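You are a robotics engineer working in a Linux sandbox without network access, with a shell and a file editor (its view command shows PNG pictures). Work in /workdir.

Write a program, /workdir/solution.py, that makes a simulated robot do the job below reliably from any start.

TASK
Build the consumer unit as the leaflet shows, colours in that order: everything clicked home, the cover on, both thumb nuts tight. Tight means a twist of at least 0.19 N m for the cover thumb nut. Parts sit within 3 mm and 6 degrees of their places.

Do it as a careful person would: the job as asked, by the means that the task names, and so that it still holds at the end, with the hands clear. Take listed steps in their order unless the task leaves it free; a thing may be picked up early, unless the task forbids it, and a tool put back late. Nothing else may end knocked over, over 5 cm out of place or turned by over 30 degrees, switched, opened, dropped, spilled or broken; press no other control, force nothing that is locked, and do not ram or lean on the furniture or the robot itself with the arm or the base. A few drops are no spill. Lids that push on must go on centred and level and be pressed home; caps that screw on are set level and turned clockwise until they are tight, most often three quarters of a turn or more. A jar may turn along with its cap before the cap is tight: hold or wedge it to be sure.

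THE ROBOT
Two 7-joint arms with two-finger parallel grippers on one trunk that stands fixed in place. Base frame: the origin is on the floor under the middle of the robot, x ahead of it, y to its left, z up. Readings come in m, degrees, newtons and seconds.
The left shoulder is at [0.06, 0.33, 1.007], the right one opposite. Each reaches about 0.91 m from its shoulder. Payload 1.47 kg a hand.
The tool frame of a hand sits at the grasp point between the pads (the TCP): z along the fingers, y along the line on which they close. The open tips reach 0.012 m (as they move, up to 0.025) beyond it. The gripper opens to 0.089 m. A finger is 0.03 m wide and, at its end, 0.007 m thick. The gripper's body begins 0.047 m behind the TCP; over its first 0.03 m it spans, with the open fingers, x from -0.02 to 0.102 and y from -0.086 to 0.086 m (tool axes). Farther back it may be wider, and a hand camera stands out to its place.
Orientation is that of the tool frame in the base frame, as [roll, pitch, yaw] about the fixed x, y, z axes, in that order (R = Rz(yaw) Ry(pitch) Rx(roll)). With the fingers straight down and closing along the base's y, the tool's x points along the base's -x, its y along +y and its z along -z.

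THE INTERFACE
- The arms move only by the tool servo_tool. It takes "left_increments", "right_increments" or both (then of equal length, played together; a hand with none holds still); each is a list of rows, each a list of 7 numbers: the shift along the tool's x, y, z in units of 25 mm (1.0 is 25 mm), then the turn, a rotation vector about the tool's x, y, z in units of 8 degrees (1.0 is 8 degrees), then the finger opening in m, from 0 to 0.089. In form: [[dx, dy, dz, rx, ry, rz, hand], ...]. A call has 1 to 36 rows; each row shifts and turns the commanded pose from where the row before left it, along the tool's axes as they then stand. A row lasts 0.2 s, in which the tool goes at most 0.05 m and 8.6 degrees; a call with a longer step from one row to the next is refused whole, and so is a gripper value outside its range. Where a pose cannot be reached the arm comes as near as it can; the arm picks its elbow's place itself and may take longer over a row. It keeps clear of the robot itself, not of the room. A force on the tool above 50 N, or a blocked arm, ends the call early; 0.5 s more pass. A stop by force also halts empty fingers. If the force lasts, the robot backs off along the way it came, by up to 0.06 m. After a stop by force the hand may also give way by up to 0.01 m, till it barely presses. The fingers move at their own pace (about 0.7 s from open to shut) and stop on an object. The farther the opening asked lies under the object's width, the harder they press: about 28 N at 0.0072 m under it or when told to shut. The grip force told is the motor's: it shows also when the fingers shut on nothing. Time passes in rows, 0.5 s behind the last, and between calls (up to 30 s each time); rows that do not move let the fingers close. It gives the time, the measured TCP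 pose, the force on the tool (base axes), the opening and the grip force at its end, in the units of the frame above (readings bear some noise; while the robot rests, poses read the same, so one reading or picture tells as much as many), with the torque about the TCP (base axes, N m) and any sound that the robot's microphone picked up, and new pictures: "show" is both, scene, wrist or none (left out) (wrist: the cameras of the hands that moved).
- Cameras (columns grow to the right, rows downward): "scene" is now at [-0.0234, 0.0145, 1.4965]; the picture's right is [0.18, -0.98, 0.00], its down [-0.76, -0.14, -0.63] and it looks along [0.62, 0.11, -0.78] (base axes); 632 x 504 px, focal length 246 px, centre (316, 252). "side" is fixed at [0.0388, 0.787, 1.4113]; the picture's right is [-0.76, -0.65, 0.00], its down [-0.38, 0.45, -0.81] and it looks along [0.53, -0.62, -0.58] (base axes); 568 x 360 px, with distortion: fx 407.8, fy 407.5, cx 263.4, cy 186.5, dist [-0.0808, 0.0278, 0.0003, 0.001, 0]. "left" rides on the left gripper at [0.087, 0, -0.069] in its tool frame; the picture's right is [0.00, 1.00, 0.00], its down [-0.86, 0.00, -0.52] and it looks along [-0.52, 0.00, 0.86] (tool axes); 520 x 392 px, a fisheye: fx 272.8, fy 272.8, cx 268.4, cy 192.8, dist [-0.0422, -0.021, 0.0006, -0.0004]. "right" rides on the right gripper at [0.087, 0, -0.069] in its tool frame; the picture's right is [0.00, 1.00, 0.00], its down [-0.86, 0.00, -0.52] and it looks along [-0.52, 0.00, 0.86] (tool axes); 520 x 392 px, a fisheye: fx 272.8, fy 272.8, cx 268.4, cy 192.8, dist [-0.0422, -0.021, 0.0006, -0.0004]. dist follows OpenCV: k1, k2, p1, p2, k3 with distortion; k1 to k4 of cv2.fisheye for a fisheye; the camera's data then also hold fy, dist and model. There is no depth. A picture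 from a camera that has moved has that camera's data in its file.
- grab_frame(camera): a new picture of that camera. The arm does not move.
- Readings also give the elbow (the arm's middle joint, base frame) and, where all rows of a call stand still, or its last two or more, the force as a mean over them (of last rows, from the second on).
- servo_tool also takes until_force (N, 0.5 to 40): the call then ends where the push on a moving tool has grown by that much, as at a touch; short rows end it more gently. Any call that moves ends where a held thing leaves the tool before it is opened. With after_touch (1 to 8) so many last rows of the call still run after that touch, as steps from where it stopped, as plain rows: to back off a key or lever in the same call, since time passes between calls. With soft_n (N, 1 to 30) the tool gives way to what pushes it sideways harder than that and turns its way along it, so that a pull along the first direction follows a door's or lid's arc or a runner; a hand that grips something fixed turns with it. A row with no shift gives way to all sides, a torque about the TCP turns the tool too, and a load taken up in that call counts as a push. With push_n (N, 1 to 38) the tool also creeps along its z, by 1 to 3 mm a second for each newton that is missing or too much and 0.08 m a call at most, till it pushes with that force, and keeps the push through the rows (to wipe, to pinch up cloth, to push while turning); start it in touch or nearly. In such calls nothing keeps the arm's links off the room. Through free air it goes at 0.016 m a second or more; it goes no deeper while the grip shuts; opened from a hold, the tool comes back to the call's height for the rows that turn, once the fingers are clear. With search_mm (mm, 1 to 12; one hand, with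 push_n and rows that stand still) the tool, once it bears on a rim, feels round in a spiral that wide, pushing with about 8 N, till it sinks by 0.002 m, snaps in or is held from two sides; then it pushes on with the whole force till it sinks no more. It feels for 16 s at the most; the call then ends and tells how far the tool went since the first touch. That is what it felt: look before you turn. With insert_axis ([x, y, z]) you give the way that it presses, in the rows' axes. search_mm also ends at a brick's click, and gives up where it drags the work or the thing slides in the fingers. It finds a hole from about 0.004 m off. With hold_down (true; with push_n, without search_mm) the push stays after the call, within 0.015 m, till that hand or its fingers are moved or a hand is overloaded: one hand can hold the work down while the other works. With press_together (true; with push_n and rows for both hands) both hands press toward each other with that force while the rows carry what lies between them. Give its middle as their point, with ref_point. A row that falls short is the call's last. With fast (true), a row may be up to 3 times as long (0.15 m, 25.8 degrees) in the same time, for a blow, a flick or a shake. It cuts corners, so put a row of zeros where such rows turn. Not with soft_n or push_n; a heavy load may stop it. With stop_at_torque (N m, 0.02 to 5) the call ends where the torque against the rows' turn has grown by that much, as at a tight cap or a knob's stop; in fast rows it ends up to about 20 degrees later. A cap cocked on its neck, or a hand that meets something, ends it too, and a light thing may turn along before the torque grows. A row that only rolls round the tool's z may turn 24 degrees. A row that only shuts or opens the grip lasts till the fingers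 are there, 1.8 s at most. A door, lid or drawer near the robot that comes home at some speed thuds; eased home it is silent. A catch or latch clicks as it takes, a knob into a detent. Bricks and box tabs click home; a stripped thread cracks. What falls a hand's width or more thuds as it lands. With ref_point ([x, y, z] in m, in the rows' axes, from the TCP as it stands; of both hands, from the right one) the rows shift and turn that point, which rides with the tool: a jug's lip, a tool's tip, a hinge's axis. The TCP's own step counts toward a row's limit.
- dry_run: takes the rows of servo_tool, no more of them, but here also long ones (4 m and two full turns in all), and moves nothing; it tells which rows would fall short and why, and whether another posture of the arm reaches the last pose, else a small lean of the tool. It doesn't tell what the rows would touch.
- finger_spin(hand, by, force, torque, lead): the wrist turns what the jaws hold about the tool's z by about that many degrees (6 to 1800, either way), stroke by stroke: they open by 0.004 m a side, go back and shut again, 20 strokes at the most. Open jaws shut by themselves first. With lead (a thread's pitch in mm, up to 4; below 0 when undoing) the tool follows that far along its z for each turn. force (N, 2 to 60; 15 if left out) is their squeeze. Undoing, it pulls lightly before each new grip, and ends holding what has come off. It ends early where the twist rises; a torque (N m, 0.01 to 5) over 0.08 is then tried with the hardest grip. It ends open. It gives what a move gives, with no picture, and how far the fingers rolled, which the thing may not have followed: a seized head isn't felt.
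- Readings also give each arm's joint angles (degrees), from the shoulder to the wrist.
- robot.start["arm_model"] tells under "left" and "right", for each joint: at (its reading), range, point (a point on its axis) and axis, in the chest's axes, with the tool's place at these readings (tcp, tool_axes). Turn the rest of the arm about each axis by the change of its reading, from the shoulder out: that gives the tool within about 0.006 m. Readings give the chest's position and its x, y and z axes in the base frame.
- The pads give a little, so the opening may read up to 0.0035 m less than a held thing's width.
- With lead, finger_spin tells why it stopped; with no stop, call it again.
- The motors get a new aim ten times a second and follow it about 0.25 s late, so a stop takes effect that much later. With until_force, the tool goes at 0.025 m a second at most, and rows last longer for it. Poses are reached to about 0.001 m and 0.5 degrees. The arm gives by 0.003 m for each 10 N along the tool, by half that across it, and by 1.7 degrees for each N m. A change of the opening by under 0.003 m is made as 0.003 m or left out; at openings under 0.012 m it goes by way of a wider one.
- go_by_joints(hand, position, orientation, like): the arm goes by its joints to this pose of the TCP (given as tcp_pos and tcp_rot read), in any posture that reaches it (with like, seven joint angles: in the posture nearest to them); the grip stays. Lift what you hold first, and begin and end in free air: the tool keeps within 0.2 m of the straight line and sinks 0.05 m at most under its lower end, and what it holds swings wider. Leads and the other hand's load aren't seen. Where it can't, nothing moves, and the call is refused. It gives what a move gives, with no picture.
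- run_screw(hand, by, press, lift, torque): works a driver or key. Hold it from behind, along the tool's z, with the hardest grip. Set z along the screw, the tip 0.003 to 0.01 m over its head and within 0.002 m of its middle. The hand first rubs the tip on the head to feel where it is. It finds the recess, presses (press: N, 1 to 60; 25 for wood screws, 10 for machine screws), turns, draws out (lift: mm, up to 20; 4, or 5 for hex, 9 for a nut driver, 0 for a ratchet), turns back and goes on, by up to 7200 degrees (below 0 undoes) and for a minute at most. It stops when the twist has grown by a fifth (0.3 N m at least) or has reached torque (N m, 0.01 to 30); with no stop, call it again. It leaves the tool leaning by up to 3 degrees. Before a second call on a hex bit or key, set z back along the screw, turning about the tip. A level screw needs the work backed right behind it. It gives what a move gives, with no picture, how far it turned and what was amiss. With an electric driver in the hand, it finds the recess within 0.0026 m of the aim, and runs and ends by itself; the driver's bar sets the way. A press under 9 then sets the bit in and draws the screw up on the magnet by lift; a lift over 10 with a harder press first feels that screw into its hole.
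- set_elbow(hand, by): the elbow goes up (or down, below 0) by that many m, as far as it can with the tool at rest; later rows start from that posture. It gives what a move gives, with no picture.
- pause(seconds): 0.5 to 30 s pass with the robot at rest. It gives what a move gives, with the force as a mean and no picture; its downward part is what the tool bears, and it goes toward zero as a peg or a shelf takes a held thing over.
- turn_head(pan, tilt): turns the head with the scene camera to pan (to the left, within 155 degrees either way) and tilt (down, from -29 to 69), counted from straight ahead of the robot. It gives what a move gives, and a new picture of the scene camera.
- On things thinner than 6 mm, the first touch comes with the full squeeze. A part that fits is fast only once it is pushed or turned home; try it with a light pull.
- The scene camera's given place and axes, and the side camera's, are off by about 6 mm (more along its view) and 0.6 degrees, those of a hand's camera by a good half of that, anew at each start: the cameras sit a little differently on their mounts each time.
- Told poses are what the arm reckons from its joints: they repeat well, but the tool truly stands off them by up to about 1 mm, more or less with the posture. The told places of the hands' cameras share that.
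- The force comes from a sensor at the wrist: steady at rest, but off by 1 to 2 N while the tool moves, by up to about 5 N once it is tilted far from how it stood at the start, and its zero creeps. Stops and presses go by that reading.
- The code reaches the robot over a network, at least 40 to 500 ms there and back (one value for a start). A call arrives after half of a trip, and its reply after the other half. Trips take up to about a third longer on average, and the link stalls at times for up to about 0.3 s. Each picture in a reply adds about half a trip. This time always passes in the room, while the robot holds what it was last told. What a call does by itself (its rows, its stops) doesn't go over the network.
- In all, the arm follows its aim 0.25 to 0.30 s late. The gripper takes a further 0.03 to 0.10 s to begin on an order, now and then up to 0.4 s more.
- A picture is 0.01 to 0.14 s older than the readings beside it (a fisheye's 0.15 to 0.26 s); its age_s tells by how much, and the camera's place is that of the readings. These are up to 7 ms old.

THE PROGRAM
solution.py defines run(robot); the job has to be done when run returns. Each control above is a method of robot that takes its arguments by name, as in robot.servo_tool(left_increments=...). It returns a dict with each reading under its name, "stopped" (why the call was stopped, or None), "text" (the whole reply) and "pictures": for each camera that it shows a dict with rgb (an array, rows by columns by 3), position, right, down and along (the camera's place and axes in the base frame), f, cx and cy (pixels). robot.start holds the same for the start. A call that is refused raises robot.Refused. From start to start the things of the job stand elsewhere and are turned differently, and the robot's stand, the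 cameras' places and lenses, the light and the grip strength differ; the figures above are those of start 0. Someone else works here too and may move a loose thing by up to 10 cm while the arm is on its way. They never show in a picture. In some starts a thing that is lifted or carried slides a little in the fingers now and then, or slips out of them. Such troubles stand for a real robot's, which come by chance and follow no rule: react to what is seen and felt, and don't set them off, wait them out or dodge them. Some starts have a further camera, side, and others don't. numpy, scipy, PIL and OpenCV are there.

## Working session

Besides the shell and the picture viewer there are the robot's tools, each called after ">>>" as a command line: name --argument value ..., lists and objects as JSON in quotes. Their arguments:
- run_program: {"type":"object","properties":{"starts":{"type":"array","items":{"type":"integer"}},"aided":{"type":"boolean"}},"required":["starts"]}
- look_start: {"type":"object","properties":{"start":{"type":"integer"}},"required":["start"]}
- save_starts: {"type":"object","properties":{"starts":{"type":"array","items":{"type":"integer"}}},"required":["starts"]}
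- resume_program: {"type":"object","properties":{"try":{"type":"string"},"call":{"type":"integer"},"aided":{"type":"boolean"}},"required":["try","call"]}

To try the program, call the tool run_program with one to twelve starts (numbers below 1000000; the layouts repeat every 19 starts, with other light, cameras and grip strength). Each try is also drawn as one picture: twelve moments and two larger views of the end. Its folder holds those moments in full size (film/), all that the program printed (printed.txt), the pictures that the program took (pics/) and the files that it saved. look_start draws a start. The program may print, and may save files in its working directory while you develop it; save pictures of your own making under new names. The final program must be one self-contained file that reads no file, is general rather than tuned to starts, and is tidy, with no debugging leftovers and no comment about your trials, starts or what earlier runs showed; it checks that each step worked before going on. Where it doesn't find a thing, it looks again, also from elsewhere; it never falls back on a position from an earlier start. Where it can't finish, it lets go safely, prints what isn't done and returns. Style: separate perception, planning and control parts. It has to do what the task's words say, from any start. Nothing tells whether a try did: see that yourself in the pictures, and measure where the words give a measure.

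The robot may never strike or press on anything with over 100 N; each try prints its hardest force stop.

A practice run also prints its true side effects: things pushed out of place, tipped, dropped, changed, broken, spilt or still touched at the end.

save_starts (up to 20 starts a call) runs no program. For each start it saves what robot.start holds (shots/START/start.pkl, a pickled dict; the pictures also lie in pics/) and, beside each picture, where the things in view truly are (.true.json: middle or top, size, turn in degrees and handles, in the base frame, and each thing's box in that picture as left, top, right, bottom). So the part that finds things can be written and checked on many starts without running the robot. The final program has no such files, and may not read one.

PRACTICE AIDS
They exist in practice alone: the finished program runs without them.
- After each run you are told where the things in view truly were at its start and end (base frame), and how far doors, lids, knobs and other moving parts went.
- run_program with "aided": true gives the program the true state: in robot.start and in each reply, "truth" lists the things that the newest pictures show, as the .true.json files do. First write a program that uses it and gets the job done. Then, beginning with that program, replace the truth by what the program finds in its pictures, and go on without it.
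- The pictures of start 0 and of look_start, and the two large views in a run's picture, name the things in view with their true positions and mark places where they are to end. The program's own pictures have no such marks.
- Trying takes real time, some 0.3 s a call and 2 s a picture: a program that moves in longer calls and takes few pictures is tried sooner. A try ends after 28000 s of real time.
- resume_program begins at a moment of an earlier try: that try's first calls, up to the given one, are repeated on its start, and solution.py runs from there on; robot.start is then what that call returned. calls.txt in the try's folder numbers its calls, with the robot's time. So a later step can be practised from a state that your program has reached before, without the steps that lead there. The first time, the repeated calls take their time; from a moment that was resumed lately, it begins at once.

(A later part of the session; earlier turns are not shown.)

View /workdir/runs/016_start0/film.png

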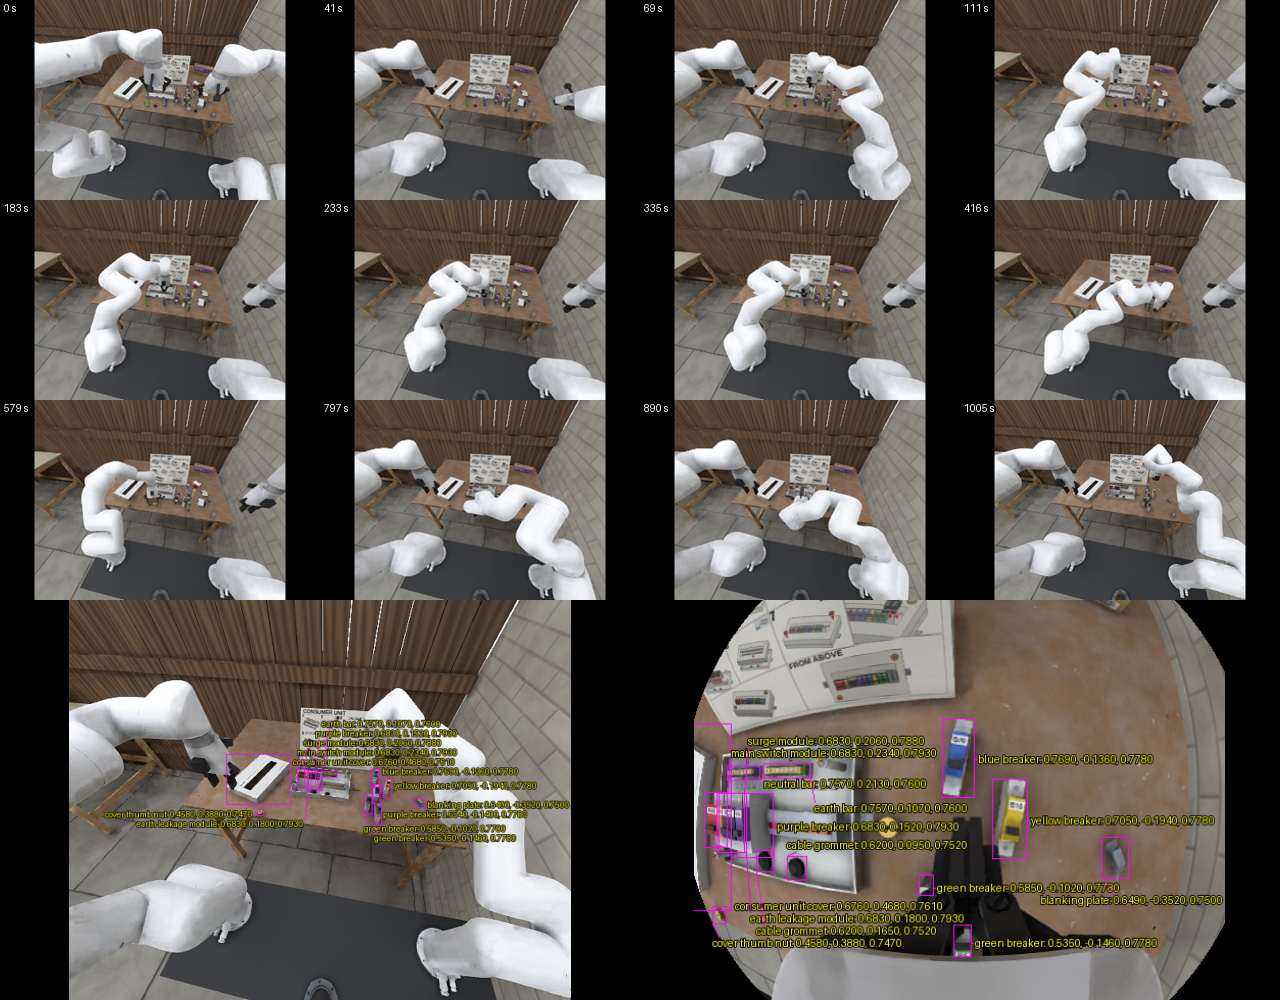

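View /workdir/v/a.png

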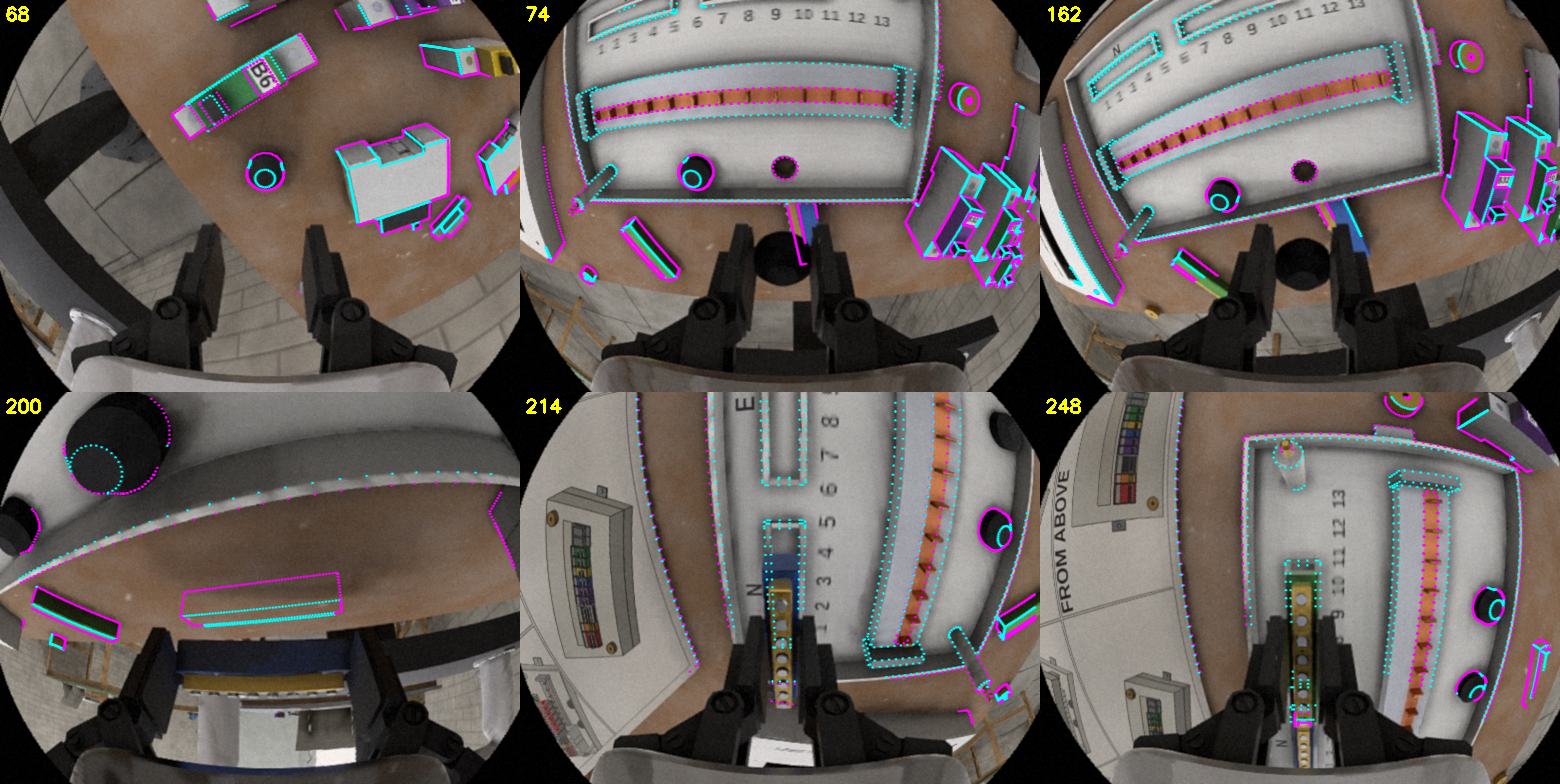

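```bash
cd /workdir && wc -l src/*.py && cat src/a_geometry.py src/b_parts.py
```

```text
  177 src/a_geometry.py
  191 src/b_parts.py
  271 src/c_vision.py
  165 src/d_search.py
  134 src/e_scene.py
  142 src/f_planning.py
  221 src/g_grasps.py
  196 src/h_control.py
  209 src/i_job.py
 1706 total
"""Assembles a consumer unit with a two-armed robot.

The file has five parts: geometry and part models, perception, planning, control, and the job itself.
Lengths are in millimetres, angles in degrees and poses are 4 x 4 matrices in the robot's base frame.
"""
import itertools
from dataclasses import dataclass, field
from functools import lru_cache

import cv2
import numpy as np
from scipy.spatial.transform import Rotation

# ======================================================================================================
# Geometry
# ======================================================================================================

X, Y, Z = np.eye(3)


def shift(x=0.0, y=0.0, z=0.0):
    pose = np.eye(4)
    pose[:3, 3] = x, y, z
    return pose


def turn(axis, degrees=1.0):
    pose = np.eye(4)
    pose[:3, :3] = Rotation.from_rotvec(np.asarray(axis, float) * degrees, degrees=True).as_matrix()
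    return pose


def nudge(values):
    """The pose given by a shift (first three values) and a rotation vector (last three)."""
    return shift(*values[:3]) @ turn(values[3:])


def pose_from(position, axes):
    """A pose from a position and nearly orthogonal axes (columns)."""
    u, _, vt = np.linalg.svd(axes)
    pose = shift(*position)
    pose[:3, :3] = u @ vt
    return pose


def invert(pose):
    return np.linalg.inv(pose)


def carry(pose, points):
    """Points given in the frame of a pose, in the frame that the pose is given in."""
    return points @ np.swapaxes(pose[..., :3, :3], -1, -2) + pose[..., None, :3, 3]


def unit(vectors):
    return vectors / (np.linalg.norm(vectors, axis=-1, keepdims=True) + 1e-12)


def rotation_vector(pose):
    return Rotation.from_matrix(pose[..., :3, :3]).as_rotvec(degrees=True)


def apart(a, b):
    """Distance and angle between two poses."""
    between = invert(a) @ b
    return np.linalg.norm(between[:3, 3]), np.linalg.norm(rotation_vector(between))


def spun(pose, degrees):
    """A pose turned about the vertical through its own origin."""
    return shift(*pose[:3, 3]) @ turn(Z, degrees) @ shift(*-pose[:3, 3]) @ pose


def grid(*axes):
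    return np.stack(np.meshgrid(*axes, indexing='ij'), -1).reshape(-1, len(axes))


class Solid:
    """A convex solid of one colour between two parallel polygons with matching corners."""

    def __init__(self, lower, upper, colour):
        self.lower, self.upper, self.colour = np.array(lower, float), np.array(upper, float), colour
        self.corners = np.vstack([self.lower, self.upper])
        self.centre = self.corners.mean(0)
        self.radius = np.linalg.norm(self.corners - self.centre, axis=1).max()
        rim = np.roll(self.lower, -1, 0) - self.lower
        cap = np.cross(rim[0], rim[1])
        normals = unit(np.vstack([np.cross(rim, self.upper - self.lower), cap, cap]))
        anchors = np.vstack([self.lower, self.lower[0], self.upper[0]])
        self.normals = normals * np.sign(((anchors - self.centre) * normals).sum(1))[:, None]
        self.offsets = (self.normals * anchors).sum(1)

    def moved(self, pose):
        return Solid(carry(pose, self.lower), carry(pose, self.upper), self.colour)

    def edges(self):
        pairs = [(ring, np.roll(ring, -1, 0)) for ring in (self.lower, self.upper)] + [(self.lower, self.upper)]
        return [edge for starts, ends in pairs for edge in zip(starts, ends)]

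    def contains(self, points, margin=0.0):
        return (points @ self.normals.T < self.offsets + margin).all(-1)

    def cast(self, origins, rays):
        """Distance along each ray to the solid (infinite where it misses) and the normal there."""
        speed = self.normals @ rays.T
        speed[np.abs(speed) < 1e-9] = 1e-9
        reach = (self.offsets[:, None] - self.normals @ np.atleast_2d(origins).T) / speed
        entering = np.where(speed < 0, reach, -np.inf)
        entry, leave = entering.max(0), np.where(speed > 0, reach, np.inf).min(0)
        return np.where((entry < leave) & (entry > 0), entry, np.inf), self.normals[entering.argmax(0)]


def box(xs, ys, zs, colour):
    """A box from its three ranges; a single number stands for the range from minus that to plus that."""
    (x0, x1), (y0, y1) = ((-r, r) if np.isscalar(r) else r for r in (xs, ys))
    return Solid(*([(x0, y0, z), (x1, y0, z), (x1, y1, z), (x0, y1, z)] for z in zs), colour)


def drum(radii, zs, colour, at=(0, 0)):
    """An upright cylinder, or a cone's frustum if two radii are given."""
    angles = np.arange(16) * np.pi / 8
    circle = np.c_[np.cos(angles), np.sin(angles)] * 1.013
    rings = [np.c_[circle * r + at, np.full(16, z)] for r, z in zip(np.broadcast_to(radii, 2), zs)]
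    return Solid(*rings, colour)


def frame_of(outer, inner, zs, colour):
    """Four boxes round a rectangular opening; both rectangles are given as (x0, x1, y0, y1)."""
    (x0, x1, y0, y1), (u0, u1, v0, v1) = outer, inner
    return [box((x0, x1), (y0, v0), zs, colour), box((x0, x1), (v1, y1), zs, colour),
            box((x0, u0), (y0, y1), zs, colour), box((u1, x1), (y0, y1), zs, colour)]


class Shape:
    """A union of solids."""

    def __init__(self, solids):
        self.solids = solids
        self.corners = np.vstack([solid.corners for solid in solids])
        self.centre = (self.corners.min(0) + self.corners.max(0)) / 2
        self.radius = np.linalg.norm(self.corners - self.centre, axis=1).max()

    @lru_cache(maxsize=None)
    def edge_samples(self, spacing):
        """Points on the edges and the edges' directions there."""
        points, directions = [], []
        for start, end in (edge for solid in self.solids for edge in solid.edges()):
            length = np.linalg.norm(end - start)
            if length > 0.8:
                count = max(1, round(length / spacing))
                points.append(start + np.outer((np.arange(count) + 0.5) / count, end - start))
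                directions.append(np.tile((end - start) / length, (count, 1)))
        return np.vstack(points), np.vstack(directions)

    def contains(self, points, margin=0.0):
        return np.any([solid.contains(points, margin) for solid in self.solids], 0)

    def cast(self, origin, rays):
        """Distance, colour and normal of the first surface on each ray from one origin."""
        depth, colour, normal = np.full(len(rays), np.inf), np.zeros(len(rays), int), np.zeros((len(rays), 3))
        near = rays_towards(self, origin, rays)
        near_rays = rays[near]
        for solid in self.solids if len(near) else ():
            aimed = near[rays_towards(solid, origin, near_rays)]
            distance, facing = solid.cast(origin, rays[aimed])
            first = distance < depth[aimed] - 1e-6
            hit = aimed[first]
            depth[hit], colour[hit], normal[hit] = distance[first], solid.colour, facing[first]
        return depth, colour, normal


def rays_towards(body, origin, rays):
    """Indices of the rays that meet a body's bounding sphere."""
    offset = body.centre - origin
    beyond = offset @ offset - body.radius ** 2
    return np.flatnonzero(rays @ offset > np.sqrt(beyond)) if beyond > 0 else np.arange(len(rays))


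# ======================================================================================================
# Part models. Each has its origin in the middle of its underside. Seen from the robot, the fitted unit
# has x to the right and y away.
# ======================================================================================================

(TABLE, WHITE, GREY, DARK, BLACK, SHADOW, RED, ORANGE, BRASS, YELLOW, LIME, GREEN, BLUE, PURPLE,
 COPPER) = range(15)

WAY_PITCH, RAIL_Y, FLOOR_Z, COVER_TOP = 18.0, -12.0, 7.6, 68.5
GROMMET_Z, BAR_Z, MODULE_Z, COVER_Z, BLANK_Z = 0.8, 7.6, 14.5, 26.4, 60.5
SHOULDER_Z, NOSE_Z, NOSE_Y = 49.5, 67.5, 22.4
GROMMET_HOLES = (-30.0, -75.0), (40.0, -75.0)
NEUTRAL_SEAT, EARTH_SEAT = (-78.0, 62.0), (28.0, 62.0)
STUDS = (-120.0, -72.0), (120.0, 66.0)
STUD_TOP = 78.5


def base_shape():
    solids = [box(145, 95, (0, FLOOR_Z), WHITE), *frame_of((-145, 145, -95, 95), (-142, 142, -92, 92), (0, 26), WHITE),
              box(117.3, (-29.5, 5.5), (FLOOR_Z, 18.5), GREY), box(115, (-20.8, -11.2), (18.5, 19), COPPER)]
    for side in (-1, 1):
        solids += [box(sorted((117.3 * side, 123.8 * side)), (-32, 8), (FLOOR_Z, 31), GREY),
                   box(sorted((145 * side, 163 * side)), 14, (0, 3), GREY)]
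    for x, y in (NEUTRAL_SEAT, EARTH_SEAT):
        solids += frame_of((x - 43, x + 43, y - 10.4, y + 10.4), (x - 40.2, x + 40.2, y - 7.5, y + 7.5),
                           (FLOOR_Z, 13), WHITE)
    for stud in STUDS:
        solids += [drum(6, (FLOOR_Z, 65.5), WHITE, stud), drum(2, (65.5, STUD_TOP), BRASS, stud)]
    return Shape(solids + [drum(9.6, (FLOOR_Z, FLOOR_Z + 0.1), SHADOW, hole) for hole in GROMMET_HOLES])


def cover_shape():
    outline = (-145, 145, -95, 95)
    return Shape(frame_of(outline, (-117.3, 117.3, -34.7, 11.2), (39, 42), WHITE)
                 + frame_of(outline, (-142, 142, -92, 92), (0, 42), WHITE)
                 + [drum(3, (42, 42.1), SHADOW, stud) for stud in STUDS])


def module_shape(width, colour, toggle):
    half = width / 2
    solids = [box(half, 41, (5.5, SHOULDER_Z), WHITE), box(half, (17.7, 41), (0, SHOULDER_Z), WHITE),
              box(half, (-41, -17.7), (0, SHOULDER_Z), WHITE), box(half - 0.3, NOSE_Y, (SHOULDER_Z, NOSE_Z), colour),
              box(half - 1.3, (8.3, 18.3), (NOSE_Z, NOSE_Z + 0.1), WHITE)]
    if toggle:
        return Shape(solids + [box(half - 2.8, (-14.5, -7.5), (NOSE_Z, 77), BLACK)])
    return Shape(solids + [box(6, (-14.5, -7.5), (NOSE_Z, NOSE_Z + 0.1), GREEN)])


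def bar_shape(colour):
    return Shape([box(40, 7, (0, 14), colour), box(37, 4.5, (14, 22.5), BRASS)])


def grommet_shape():
    return Shape([drum(9.3, (0, 7), BLACK), drum(13.4, (7, 15.5), BLACK), drum((13.4, 7), (15.5, 22), BLACK)])


def nut_shape():
    return Shape([drum(11.8, (0, 14), BRASS), drum(2.4, (14, 14.1), SHADOW)])


def blank_shape():
    return Shape([box(8.5, 22.2, (0, 8), GREY), box(8.6, 25.7, (8, 10), GREY), box(6.75, 13.5, (10, 19.8), GREY)])


def leaflet_shape():
    """The leaflet's stand, a leaning board on a floor flap, with the origin in the middle of its front edge."""
    ends = [[(x, 0, 0), (x, 4, 0), (x, 145, 265), (x, 141, 265)] for x in (-210, 210)]
    return Shape([Solid(*ends, WHITE), box(210, (0, 195), (0, 2), WHITE)])


def finger_reach(opening):
    """How far the fingertips reach beyond the grasp point; the fingers swing on 55 mm links."""
    return np.sqrt(55 ** 2 - (opening / 2 - 8) ** 2) - 29.1


@lru_cache(maxsize=64)
def finger_shape(opening, margin=0.0):
    """Both fingers with their links, in the tool frame."""
    tip, half, solids = finger_reach(opening), opening / 2, []
    for side in (-1, 1):
        def across(inner, outer):
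            return sorted((side * (inner - margin), side * (outer + margin)))
        solids += [box(15 + margin, across(half, half + 7), (tip - 14 - margin, tip + margin), BLACK),
                   box(16 + margin, across(half, half + 12.5), (tip - 42, tip - 14 + margin), BLACK)]
        rings = [[(x * (17 + margin), y, z) for x, y in zip((-1, 1, 1, -1), np.repeat(across(half, half + out), 2))]
                 for z, out in ((tip - 53, 49), (tip - 36, 16))]
        solids += [Solid(*rings, BLACK), box(17 + margin, across(min(half, 20), half + 49), (-70, tip - 53), BLACK)]
    return Shape(solids)


@dataclass(eq=False)
class Hold:
    """Two opposite faces that the pads can take, given as the box between them and the axis across them."""
    axis: int
    low: tuple
    high: tuple
    final: bool = False     # whether the part may be fitted by it
    cost: float = 0.0


@dataclass(eq=False)
class Kind:
    """What is known of a sort of part beforehand."""
    name: str
    shape: Shape
    holds: tuple = ()
    symmetry: int = 360     # the turn about its own z that leaves it the same; 0 if it is round
    tilts: tuple = ()       # the turns from upright into the other ways in which it can lie

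    def __post_init__(self):
        self.rests = []
        for tilt in (np.eye(4), *self.tilts):
            x, y, _ = carry(tilt, self.shape.centre)[0] * (tilt[2, 2] < 0.5)
            self.rests.append(shift(-x, -y, -carry(tilt, self.shape.corners)[:, 2].min()) @ tilt)


@dataclass(eq=False)
class Thing:
    """A part, or the leaflet, and where it is believed to be."""
    kind: Kind
    pose: np.ndarray = None
    fitted: bool = False

    def cast(self, origin, rays):
        local = invert(self.pose)
        return self.kind.shape.cast(local[:3, :3] @ origin + local[:3, 3], rays @ local[:3, :3].T)

    @property
    def centre(self):
        return carry(self.pose, self.kind.shape.centre)[0]

    @property
    def rest(self):
        """The index of the rest of its kind that it lies in."""
        return int(np.argmax([rest[2, :3] @ self.pose[2, :3] for rest in self.kind.rests]))


def module_kind(name, width, colour, toggle=True):
    half = width / 2
    holds = (Hold(1, (-half, -NOSE_Y, SHOULDER_Z), (half, NOSE_Y, NOSE_Z), final=True),
             Hold(1, (-half, -41, 15), (half, 41, SHOULDER_Z), cost=0.3),
             Hold(0, (-half, -22, 30), (half, 22, NOSE_Z), cost=0.3),
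             Hold(2, (-half, 24, 0), (half, 41, SHOULDER_Z), cost=1.5),
             Hold(2, (-half, -41, 0), (half, -24, SHOULDER_Z), cost=1.5))
    return Kind(name, module_shape(width, colour, toggle), holds, tilts=(turn(Y, 90), turn(Y, -90)))


def bar_kind(name, colour):
    holds = (Hold(1, (-22, -7, 0), (22, 7, 14), final=True),
             Hold(0, (-40, -7, 0), (40, 7, 14), final=True, cost=0.5),
             Hold(2, (-22, -4.5, 0), (22, 4.5, 24)))
    return Kind(name, bar_shape(colour), holds, 180, (turn(X, 90),))


BASE = Kind('base', base_shape())
LEAFLET = Kind('leaflet', leaflet_shape())
COVER = Kind('cover', cover_shape(), (Hold(0, (117.3, -28, 12), (145, 8, 42), final=True),
                                      Hold(0, (-145, -28, 12), (-117.3, 8, 42)),
                                      Hold(1, (-16, -95, 12), (16, -34.7, 42))))
MAIN_SWITCH = module_kind('main switch', 35.3, RED)
SURGE = module_kind('surge module', 17.6, ORANGE, toggle=False)
EARTH_LEAKAGE = module_kind('earth leakage module', 35.3, DARK)
PURPLE_BREAKER = module_kind('purple breaker', 17.6, PURPLE)
BLUE_BREAKER = module_kind('blue breaker', 17.6, BLUE)
YELLOW_BREAKER = module_kind('yellow breaker', 17.6, YELLOW)
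GREEN_BREAKER = module_kind('green breaker', 17.6, GREEN)
NEUTRAL_BAR = bar_kind('neutral bar', BLUE)
EARTH_BAR = bar_kind('earth bar', LIME)
GROMMET = Kind('cable grommet', grommet_shape(), (Hold(1, (-6, -13.4, 7), (6, 13.4, 15.5), final=True),), 0)
NUT = Kind('thumb nut', nut_shape(), (Hold(1, (-6, -11.6, 1), (6, 11.6, 14), final=True),), 0)
BLANK = Kind('blanking plate', blank_shape(), (Hold(1, (-6.75, -13.5, 10), (6.75, 13.5, 19.8), final=True),
                                               Hold(0, (-8.6, -20, 0), (8.6, 20, 10), cost=0.3),
                                               Hold(1, (-8.6, -25.7, 6), (8.6, 25.7, 10), cost=1.0)), 180)
MODULES = (MAIN_SWITCH, SURGE, EARTH_LEAKAGE, PURPLE_BREAKER, BLUE_BREAKER, YELLOW_BREAKER, GREEN_BREAKER)


def way(number, height):
    return shift(WAY_PITCH * (number - 7), RAIL_Y, height)


# The leaflet's steps in their order: each part and its place in the frame of the base.
BUILD = (*((GROMMET, shift(*hole, GROMMET_Z)) for hole in GROMMET_HOLES),
         (NEUTRAL_BAR, shift(*NEUTRAL_SEAT, BAR_Z)), (EARTH_BAR, shift(*EARTH_SEAT, BAR_Z)),
         (MAIN_SWITCH, way(1.5, MODULE_Z)), (SURGE, way(3, MODULE_Z)), (EARTH_LEAKAGE, way(4.5, MODULE_Z)),
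         (PURPLE_BREAKER, way(6, MODULE_Z)), (PURPLE_BREAKER, way(7, MODULE_Z)), (BLUE_BREAKER, way(8, MODULE_Z)),
         (YELLOW_BREAKER, way(9, MODULE_Z)), (GREEN_BREAKER, way(10, MODULE_Z)), (GREEN_BREAKER, way(11, MODULE_Z)),
         (COVER, shift(z=COVER_Z)),
         *((NUT, shift(*stud, COVER_TOP)) for stud in STUDS),
         (BLANK, way(12, BLANK_Z)), (BLANK, way(13, BLANK_Z)))
```

```bash
cd /workdir && cat src/f_planning.py src/g_grasps.py
```

```text
# ======================================================================================================
# Planning: what the arms reach and what is in their way
# ======================================================================================================

SHOULDERS = {'left': np.array([60.0, 330.0, 1007.0]), 'right': np.array([60.0, -330.0, 1007.0])}
PARKING = {side: shift(360, 400 * np.sign(shoulder[1]), 1050) @ turn(X, 180) for side, shoulder in SHOULDERS.items()}
FLANGE_BEHIND, WRIST_OFFSET, ARM_LENGTH, WRIST_RADIUS = 246.8, 76.0, 649.0, 50.0
WIDEST_OPENING, BACK_OF_TABLE, HOVER = 89.0, 980.0, 70.0
GRIPPER_BODY = (box((-22, 37), 50, (-77, -47), BLACK), box(38, 50, (-150, -77), BLACK),
                box((38, 66), 12, (-125, -82), BLACK), box((66, 103), 18, (-100, -58), BLACK))


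class Posture:
    """How an arm stands, elbow up, with its tool at some poses."""

    def __init__(self, side, tools):
        self.fingers = tools[..., :3, 2]
        self.flange = tools[..., :3, 3] - FLANGE_BEHIND * self.fingers
        away = (self.flange - SHOULDERS[side]) * [1, 1, 0]
        self.outward = unit(away - (away * self.fingers).sum(-1, keepdims=True) * self.fingers)
        self.sideways = np.cross(self.outward, self.fingers)
        self.wrist = self.flange - WRIST_OFFSET * self.outward
        self.span = self.wrist - SHOULDERS[side]
        parked = PARKING[side][:2, 3] * [1, -1]
        self.from_other_hand = np.minimum(*(np.linalg.norm(p[..., :2] - parked, axis=-1) for p in (self.flange, tools[..., :3, 3])))
        camera = tools[..., :3, 0]
        self.roll = np.degrees(np.arctan2((camera * self.sideways).sum(-1), (camera * self.outward).sum(-1)))

    def cost(self):
        """How awkward each pose is; infinite if it, or a hover above it, is out of reach."""
        stretch = np.maximum(np.linalg.norm(self.span, axis=-1), np.linalg.norm(self.span + HOVER * Z, axis=-1))
        cost = (np.maximum(stretch - ARM_LENGTH + 45, 0) / 30) ** 2 + (np.maximum(np.abs(self.roll) - 100, 0) / 40) ** 2
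        possible = ((stretch < ARM_LENGTH - 6) & (self.span[..., 0] > 180) & (np.abs(self.roll) < 150)
                    & (self.from_other_hand > 240))
        return np.where(possible, cost, np.inf)

    def wrist_points(self):
        return np.stack([self.wrist, self.flange, self.flange + 80 * self.fingers], -2)


def glide(side, start, end):
    """Tool poses on a straight line, turning the way that keeps the last joint off its stops."""
    ends = Posture(side, np.array([start, end]))
    count = 2 + int(max(apart(start, end)[0] / 25, abs(ends.roll[1] - ends.roll[0]) / 7, apart(start, end)[1] / 7))
    shares = np.linspace(0, 1, count)[:, None]
    poses = start + shares[..., None] * (end - start)
    poses[:, :3, 2] = unit(poses[:, :3, 2])
    posture, roll = Posture(side, poses), np.radians(ends.roll[0] + shares * (ends.roll[1] - ends.roll[0]))
    poses[:, :3, 0] = np.cos(roll) * posture.outward + np.sin(roll) * posture.sideways
    poses[:, :3, 1] = np.cross(poses[:, :3, 2], poses[:, :3, 0])
    return poses


def skin(solids, spacing, facing=lambda normal: True):
    """Points spread over those faces of some solids whose normals are wanted."""
    points = []
    for solid in solids:
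        lower, upper, half = solid.lower, solid.upper, len(solid.lower) // 2
        quads = [*zip(lower, np.roll(lower, -1, 0), np.roll(upper, -1, 0), upper), lower[::half // 2], upper[::half // 2]]
        for (a, b, c, d), normal in zip(quads, solid.normals):
            if facing(normal):
                u, v = grid(*(np.linspace(0, 1, 2 + int(np.linalg.norm(e - a) / spacing)) for e in (b, d))).T[..., None]
                points.append((1 - v) * (a + u * (b - a)) + v * (d + u * (c - d)))
    return np.unique(np.vstack(points).round(3), axis=0)


@lru_cache(maxsize=None)
def hand_points(opening):
    """Points on the fingers, and points on the rest of the gripper, in the tool frame."""
    def leading(normal):
        return abs(normal[1]) < 0.9 and normal[2] > -0.5
    solids = finger_shape(opening).solids
    return skin(solids[0:2] + solids[4:6], 3.5, leading), skin([*solids[2:4], *solids[6:8], *GRIPPER_BODY], 9, leading)


class Relief:
    """The heights of some things as seen from above, and of the walls round the table if it is given."""
    CORNER, SIZE = np.array([100.0, -900.0]), np.array([1100.0, 1800.0])

    def __init__(self, things, table=None):
        self.slabs, self.maps = [], {}
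        for solid, pose in ((solid, thing.pose) for thing in things for solid in thing.kind.shape.solids):
            lower, upper = carry(pose, solid.lower), carry(pose, solid.upper)
            shares = np.linspace(0, 1, 2 + int(np.linalg.norm(upper[0] - lower[0]) / 50) ** 2)
            rings = [lower + share * (upper - lower) for share in shares]
            self.slabs += [np.vstack(pair) for pair in zip(rings, rings[1:])]
        if table is not None:
            self.slabs += [box(*ranges, (0, 1500), TABLE).corners for ranges in
                           (((BACK_OF_TABLE, 1200), 900), ((100, 1200), (-900, table[:, 1].min() - 40)))]
        self.slabs.sort(key=lambda slab: slab[:, 2].max())

    def heights(self, points, margin):
        """The greatest height within a margin round each point; zero where there is nothing."""
        cell = max(0.5, margin / 6)
        if margin not in self.maps:
            image = np.zeros((self.SIZE / cell).astype(int)[::-1], np.float32)
            for slab in self.slabs:
                hull = cv2.convexHull(((slab[:, :2] - self.CORNER) / cell * 16 - 8).astype(np.int32))
                cv2.fillConvexPoly(image, hull, slab[:, 2].max(), shift=4)
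                cv2.polylines(image, [hull], True, slab[:, 2].max(), max(1, round(2 * margin / cell) - 1), shift=4)
            self.maps[margin] = image
        image = self.maps[margin]
        columns, rows = (((points[..., i] - self.CORNER[i]) / cell).astype(int) for i in (0, 1))
        return image[rows.clip(0, len(image) - 1), columns.clip(0, image.shape[1] - 1)]

    def headroom(self, points, margin):
        """For each set of points, how far it could sink before it comes within a margin of anything."""
        return (points[..., 2] - self.heights(points, margin)).min(-1)

    def hand_cost(self, tools, openings):
        """How nearly the gripper at each pose meets something; infinite if it does."""
        fingers = np.vstack([hand_points(opening)[0] for opening in openings])
        cost = np.where(self.headroom(carry(tools, hand_points(max(openings))[1]), 6) > 4, 0, np.inf)
        for margin, above, penalty in ((1.0, 1.0, np.inf), (1.0, 2.3, 2.0), (2.5, 1.5, 0.6), (4.5, 1.5, 0.3)):
            open_ones = np.flatnonzero(np.isfinite(cost))
            cost[open_ones[self.headroom(carry(tools[open_ones], fingers), margin) < above]] += penalty
        return cost


def find_route(side, start, end, relief, level, load):
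    """Tool poses that lead up, across and down, as low as is safe for the hand and the points of its load."""
    def lifted(across):
        points, wrist = carry(across, load), Posture(side, across).wrist_points()
        lack = np.max([16 - relief.headroom(points, 12), 16 + level - points[..., 2].min(1),
                       WRIST_RADIUS + 5 - relief.headroom(wrist, WRIST_RADIUS)], 0)
        height = np.max(across[:, 2, 3] + lack, where=lack > 0, initial=0)
        across[:, 2, 3] = np.maximum(across[:, 2, 3], height)
        return across

    def effort(across):
        stretch = np.linalg.norm(Posture(side, across).span, axis=1).max()
        steps = np.diff([start[:3, 3], *across[:, :3, 3], end[:3, 3]], axis=0)
        return np.linalg.norm(steps * [1, 1, 2], axis=1).sum() + 50 * max(stretch - ARM_LENGTH + 5, 0)

    direct = glide(side, start, end)
    middle = direct[len(direct) // 2]
    detours = [np.vstack([glide(side, start, via), glide(side, via, end)[1:]])
               for via in (shift(x - middle[0, 3]) @ middle for x in (650, 550, 450) if x < middle[0, 3])]
    across = min(map(lifted, [direct, *detours]), key=effort)
    return [*across[:1], *across, *across[-1:], end]


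# ======================================================================================================
# Planning: grasps, and the steps that bring a part to its place
# ======================================================================================================

PAD_HALF_WIDTH, PAD_LENGTH = 15.0, 30.0
APPROACH_ANGLES = [quarter + angle for quarter in range(0, 360, 90) for angle in (0, 10, 20, 30, 45, 60, 70, 80)]
YAWS = np.arange(0, 360, 15)
STEP_COST, STEEPEST_LEAN, STEEPEST_FINAL_LEAN, NUT_STROKE = 3.0, 61.0, 31.0, 90.0


@dataclass(eq=False)
class Grasp:
    """One grasp or, with arrays for its fields, many."""
    tool: np.ndarray    # the tool's pose in the part's frame
    width: float
    final: bool
    cost: float

    def __getitem__(self, index):
        return Grasp(self.tool[index], self.width[index], self.final[index], self.cost[index])


@dataclass(eq=False)
class Step:
    """One hand takes a part, which it regards as lying at one pose, and puts it at another."""
    side: str
    part: Thing
    grasp: Grasp
    source: np.ndarray
    target: np.ndarray
    final: bool
    cost: float     # of this step and those that are to follow


def opening_for(width):
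    return min(width + 11, WIDEST_OPENING)


def lean_of(tools):
    return np.degrees(np.arccos(np.clip(-tools[..., 2, 2], -1, 1)))


def covering_grasps(kind):
    """The ways in which the pads can cover enough of a kind's holds, the best first."""
    batches = []
    for hold, angle in itertools.product(kind.holds, APPROACH_ANGLES):
        low, high, across = np.array(hold.low, float), np.array(hold.high, float), np.eye(3)[hold.axis]
        middle, width = (low + high) / 2, float(across @ (high - low))
        along = turn(across, angle)[:3, :3] @ np.roll(across, 1)
        aside = np.cross(across, along)
        face = grid(*([0] if i == hold.axis else np.arange(low[i] + 0.5, high[i]) - middle[i] for i in range(3)))
        deep, wide = face @ along, face @ aside
        spots = grid(np.linspace(deep.max(), deep.min(), 13), np.linspace(-1, 1, 13) * max(wide.max(), 13))
        depth, offset = spots.T[..., None]
        covered = (np.abs(wide - offset) < PAD_HALF_WIDTH - 1.5) & (deep < depth - 1) & (deep > depth - PAD_LENGTH)
        area = np.maximum(covered.sum(1), 1)
        cost = hold.cost + 80 / area + 0.04 * np.linalg.norm(covered @ face, axis=1) / area + 0.01 * np.abs(spots[:, 1])
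        for sign in (1, -1):
            tools = np.tile(pose_from([0, 0, 0], np.c_[sign * aside, sign * across, along]), (len(spots), 1, 1))
            tools[:, :3, 3] = middle + offset * aside + (depth - finger_reach(width)) * along
            batches.append([field[area > 20] for field in (tools, np.full(len(spots), width),
                                                           np.full(len(spots), hold.final), cost)])
    grasps = Grasp(*map(np.concatenate, zip(*batches)))
    return grasps[np.argsort(grasps.cost)]


def handling_costs(kind, grasps, pose, level):
    """For each grasp of a lone part at a pose: the cost of taking it by that grasp, and of setting it down."""
    tools, own = pose @ grasps.tool, Relief([Thing(kind, pose)])
    tips = tools[:, 2, 3] + tools[:, 2, 2] * finger_reach(grasps.width) - PAD_HALF_WIDTH * np.abs(tools[:, 2, 0])
    gap = tips - (grasps.width / 2 + 12) * np.abs(tools[:, 2, 1]) - level
    clear = (lean_of(tools) < STEEPEST_LEAN) & (np.abs(tools[:, 2, 1]) < 0.35) & (gap > -3.5)
    for width in np.unique(grasps.width[clear]):
        some = np.flatnonzero(clear & (grasps.width == width))
        clear[some] = own.headroom(carry(tools[some], hand_points(width + 4)[0]), 1.0) > 0.8
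        some = some[clear[some]]
        body = carry(tools[some], hand_points(opening_for(width))[1])
        clear[some] = (own.headroom(body, 2.5) > 3) & (body[..., 2].min(1) > level + 10)
    cost = np.where(clear, 0.5 * (lean_of(tools) / 30) ** 2, np.inf)
    return np.where(gap > 1.2, cost, np.inf), cost + 0.25 * np.maximum(1.2 - gap, 0)


@lru_cache(maxsize=None)
def grasps_of(kind):
    """A kind's grasps, and their handling costs in each rest. Of grasps that are much alike only the best is kept."""
    grasps = covering_grasps(kind)
    costs = np.array([handling_costs(kind, grasps, shift(600, 0, 100) @ rest, 100) for rest in kind.rests])
    suits = np.isfinite(costs).reshape(-1, len(grasps.cost)).T
    patches = grasps.tool[:, :3, 3] // np.where(grasps.final[:, None], [4, 4, 1.5], 10)
    traits = np.c_[suits, patches, grasps.width, grasps.tool[:, :3, :3].reshape(-1, 9).round(2) + 0.0]
    kept = np.unique(traits, axis=0, return_index=True)[1]
    kept = kept[suits[kept, ::2].any(1)]
    return grasps[kept], costs[..., kept]


def alike(kind, pose):
    """The poses in which a part looks the same as at this one."""
    return np.array([pose @ turn(Z, yaw) for yaw in (range(0, 360, kind.symmetry) if kind.symmetry else YAWS)])


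def cheapest_chain(take, put, nodes, ends):
    """The cheapest steps from node 0 to one of the end nodes, as (row taken at, column, row put at), and their cost.

    take and put hold the costs of each grasp (column) at each pose (row); poses that look alike share a node.
    """
    remaining = np.full(nodes.max() + 1, np.inf, np.float32)
    remaining[ends] = 0
    onward = (put + remaining[nodes, None]).min(0)
    for _ in range(4):
        np.minimum.at(remaining, nodes, (take + onward).min(1) + STEP_COST)
        onward = (put + remaining[nodes, None]).min(0)
    chain, node = [], 0
    while 0 < remaining[node] < np.inf:
        rows = np.flatnonzero(nodes == node)
        row, column = divmod((take[rows] + onward).argmin(), len(onward))
        target = (put[:, column] + remaining[nodes]).argmin()
        chain.append((rows[row], column, target))
        node = nodes[target]
    return chain, remaining[0]


class Planner:
    """Plans for one part: straight to its place, or by way of free spots where it is turned or changes hands.

    Its cost tables have a row for each pose of the part, and a column for each hand and grasp.
    """

    def __init__(self, scene, part, banned=(), ignored=()):
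        self.scene, self.part, self.kind, self.banned = scene, part, part.kind, banned
        self.relief = Relief(scene.known(part, *ignored), scene.table)
        self.grasps, self.resting = grasps_of(self.kind)

    def reaching(self, poses, usable):
        """The table of the costs of the arms' postures, for the usable grasps."""
        table = np.full((len(poses), len(SHOULDERS), len(usable)), np.inf, np.float32)
        tools = poses[:, None] @ self.grasps.tool[usable]
        for index, side in enumerate(SHOULDERS):
            posture = Posture(side, tools)
            wrist = posture.wrist_points()
            room = np.minimum(self.relief.headroom(wrist, WRIST_RADIUS), wrist[..., 2].min(-1) - self.scene.level - 10)
            table[:, index, usable] = np.where(room > WRIST_RADIUS, posture.cost(), np.inf)
        return table.reshape(len(poses), -1)

    def crowding(self, pose, row):
        """The cost of what stands near the gripper, for each column that is still possible in a row."""
        tools, possible = pose @ self.grasps.tool, np.isfinite(row).reshape(2, -1).any(0)
        cost = np.zeros(len(tools), np.float32)
        for width in np.unique(self.grasps.width[possible]):
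            some = np.flatnonzero(possible & (self.grasps.width == width))
            cost[some] = self.relief.hand_cost(tools[some], (width, opening_for(width)))
        for tool in self.banned:
            cost[np.linalg.norm((tools - tool)[:, :3] * [40, 40, 40, 1], axis=(1, 2)) < 12] = np.inf
        return np.tile(cost, 2)

    def table(self, poses, costs):
        table = self.reaching(poses, np.isfinite(costs)) + np.tile(costs, 2).astype(np.float32)
        return table + np.array([self.crowding(pose, row) for pose, row in zip(poses, table)])

    def goal_table(self, goals):
        lean = lean_of(goals[0] @ self.grasps.tool)
        final = self.grasps.final & (lean < STEEPEST_FINAL_LEAN)
        table = self.table(goals, np.where(final, self.resting[0, 0] + lean / 7, np.inf))
        swing = round(NUT_STROKE / 2 / YAWS[1]) if self.kind is NUT else 0
        return np.max([np.roll(table, step, 0) for step in range(-swing, swing + 1)], 0)

    def free_spots(self, rest):
        """Poses in one rest on free parts of the table, with a cost for how cramped each is."""
        scene, step = self.scene, 5
        xs, ys = np.arange(WORK_AREA[0, 0], 800, step), np.arange(*WORK_AREA[:, 1], step)
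        spots = grid(xs, ys)
        on_table = np.zeros((len(xs), len(ys)), np.uint8)
        cv2.fillConvexPoly(on_table, ((scene.table - WORK_AREA[0]) / step)[:, ::-1].astype(np.int32), 1)
        free = on_table * (self.relief.heights(spots, 4.5) == 0).reshape(on_table.shape)
        room = cv2.distanceTransform(np.pad(free, ((1, 0), (1, 1))), cv2.DIST_L2, 5)[1:, 1:-1] * step
        blocks = (spots // 90) @ [1, 100]
        roomiest = [np.where(blocks == block, room.ravel(), 0).argmax() for block in np.unique(blocks)]
        places = np.array([shift(*spots[index], scene.level) for index in roomiest])
        poses = (places[:, None] @ alike(GROMMET, np.eye(4)) @ self.kind.rests[rest]).reshape(-1, 4, 4)
        outline = carry(poses, self.kind.shape.edge_samples(10)[0])[..., :2]
        gaps = sample(room, ((outline - WORK_AREA[0]) / step)[..., ::-1]).min(1)
        return poses[gaps > 18], 25 / gaps[gaps > 18]

    def next_step(self, goal=None):
        """The first step towards a goal pose, or just out of the way; None if there is no way."""
        poses = alike(self.kind, self.part.pose)
        taking = handling_costs(self.kind, self.grasps, self.part.pose, self.scene.level)[0]
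        take = self.table(poses, taking + self.grasps.cost)
        put, nodes, chain, cost = take + np.inf, np.zeros(len(poses), int), [], np.inf
        if goal is not None:
            goals = alike(self.kind, goal)
            poses, put = np.vstack([poses, goals]), np.vstack([put, self.goal_table(goals)])
            take, nodes = np.vstack([take, take + np.inf]), np.append(nodes, nodes + 1)
            chain, cost = cheapest_chain(take, put, nodes, [1])
        if cost > 2 * STEP_COST + 1 and np.isfinite(take).any():
            exact = set(range(len(poses)))
            for rest in {0, self.part.rest}:
                (spots, cramp), (taking, putting) = self.free_spots(rest), self.resting[rest]
                reaching = self.reaching(spots, np.isfinite(putting))
                detour = sum(np.linalg.norm((spots - poses[end])[:, :2, 3], axis=1) for end in (0, len(exact) - 1))
                take = np.vstack([take, reaching + np.tile(taking + self.grasps.cost, 2)], dtype=np.float32)
                put = np.vstack([put, reaching + np.tile(putting, 2) + (cramp + detour / 500)[:, None]], dtype=np.float32)
                looks = spots.reshape(-1, 16) if self.kind.symmetry else spots[:, :2, 3].round()
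                nodes = np.append(nodes, nodes.max() + 1 + np.unique(looks, axis=0, return_inverse=True)[1])
                poses = np.vstack([poses, spots])
            ends = [1] if goal is not None else nodes[np.linalg.norm((poses - self.part.pose)[:, :2, 3], axis=1) > 150]
            while True:
                chain, cost = cheapest_chain(take, put, nodes, ends)
                doubtful = {row for step in chain for row in step[::2]} - exact
                if not doubtful:
                    break
                for row in doubtful:
                    crowding = self.crowding(poses[row], put[row])
                    take[row], put[row] = take[row] + crowding, put[row] + crowding
                exact |= doubtful
        if not chain:
            return None
        (source, column, target), final = chain[0], goal is not None and len(chain) == 1
        side, grasp = divmod(column, len(self.grasps.cost))
        return Step(list(SHOULDERS)[side], self.part, self.grasps[grasp], poses[source], poses[target], final, cost)
```

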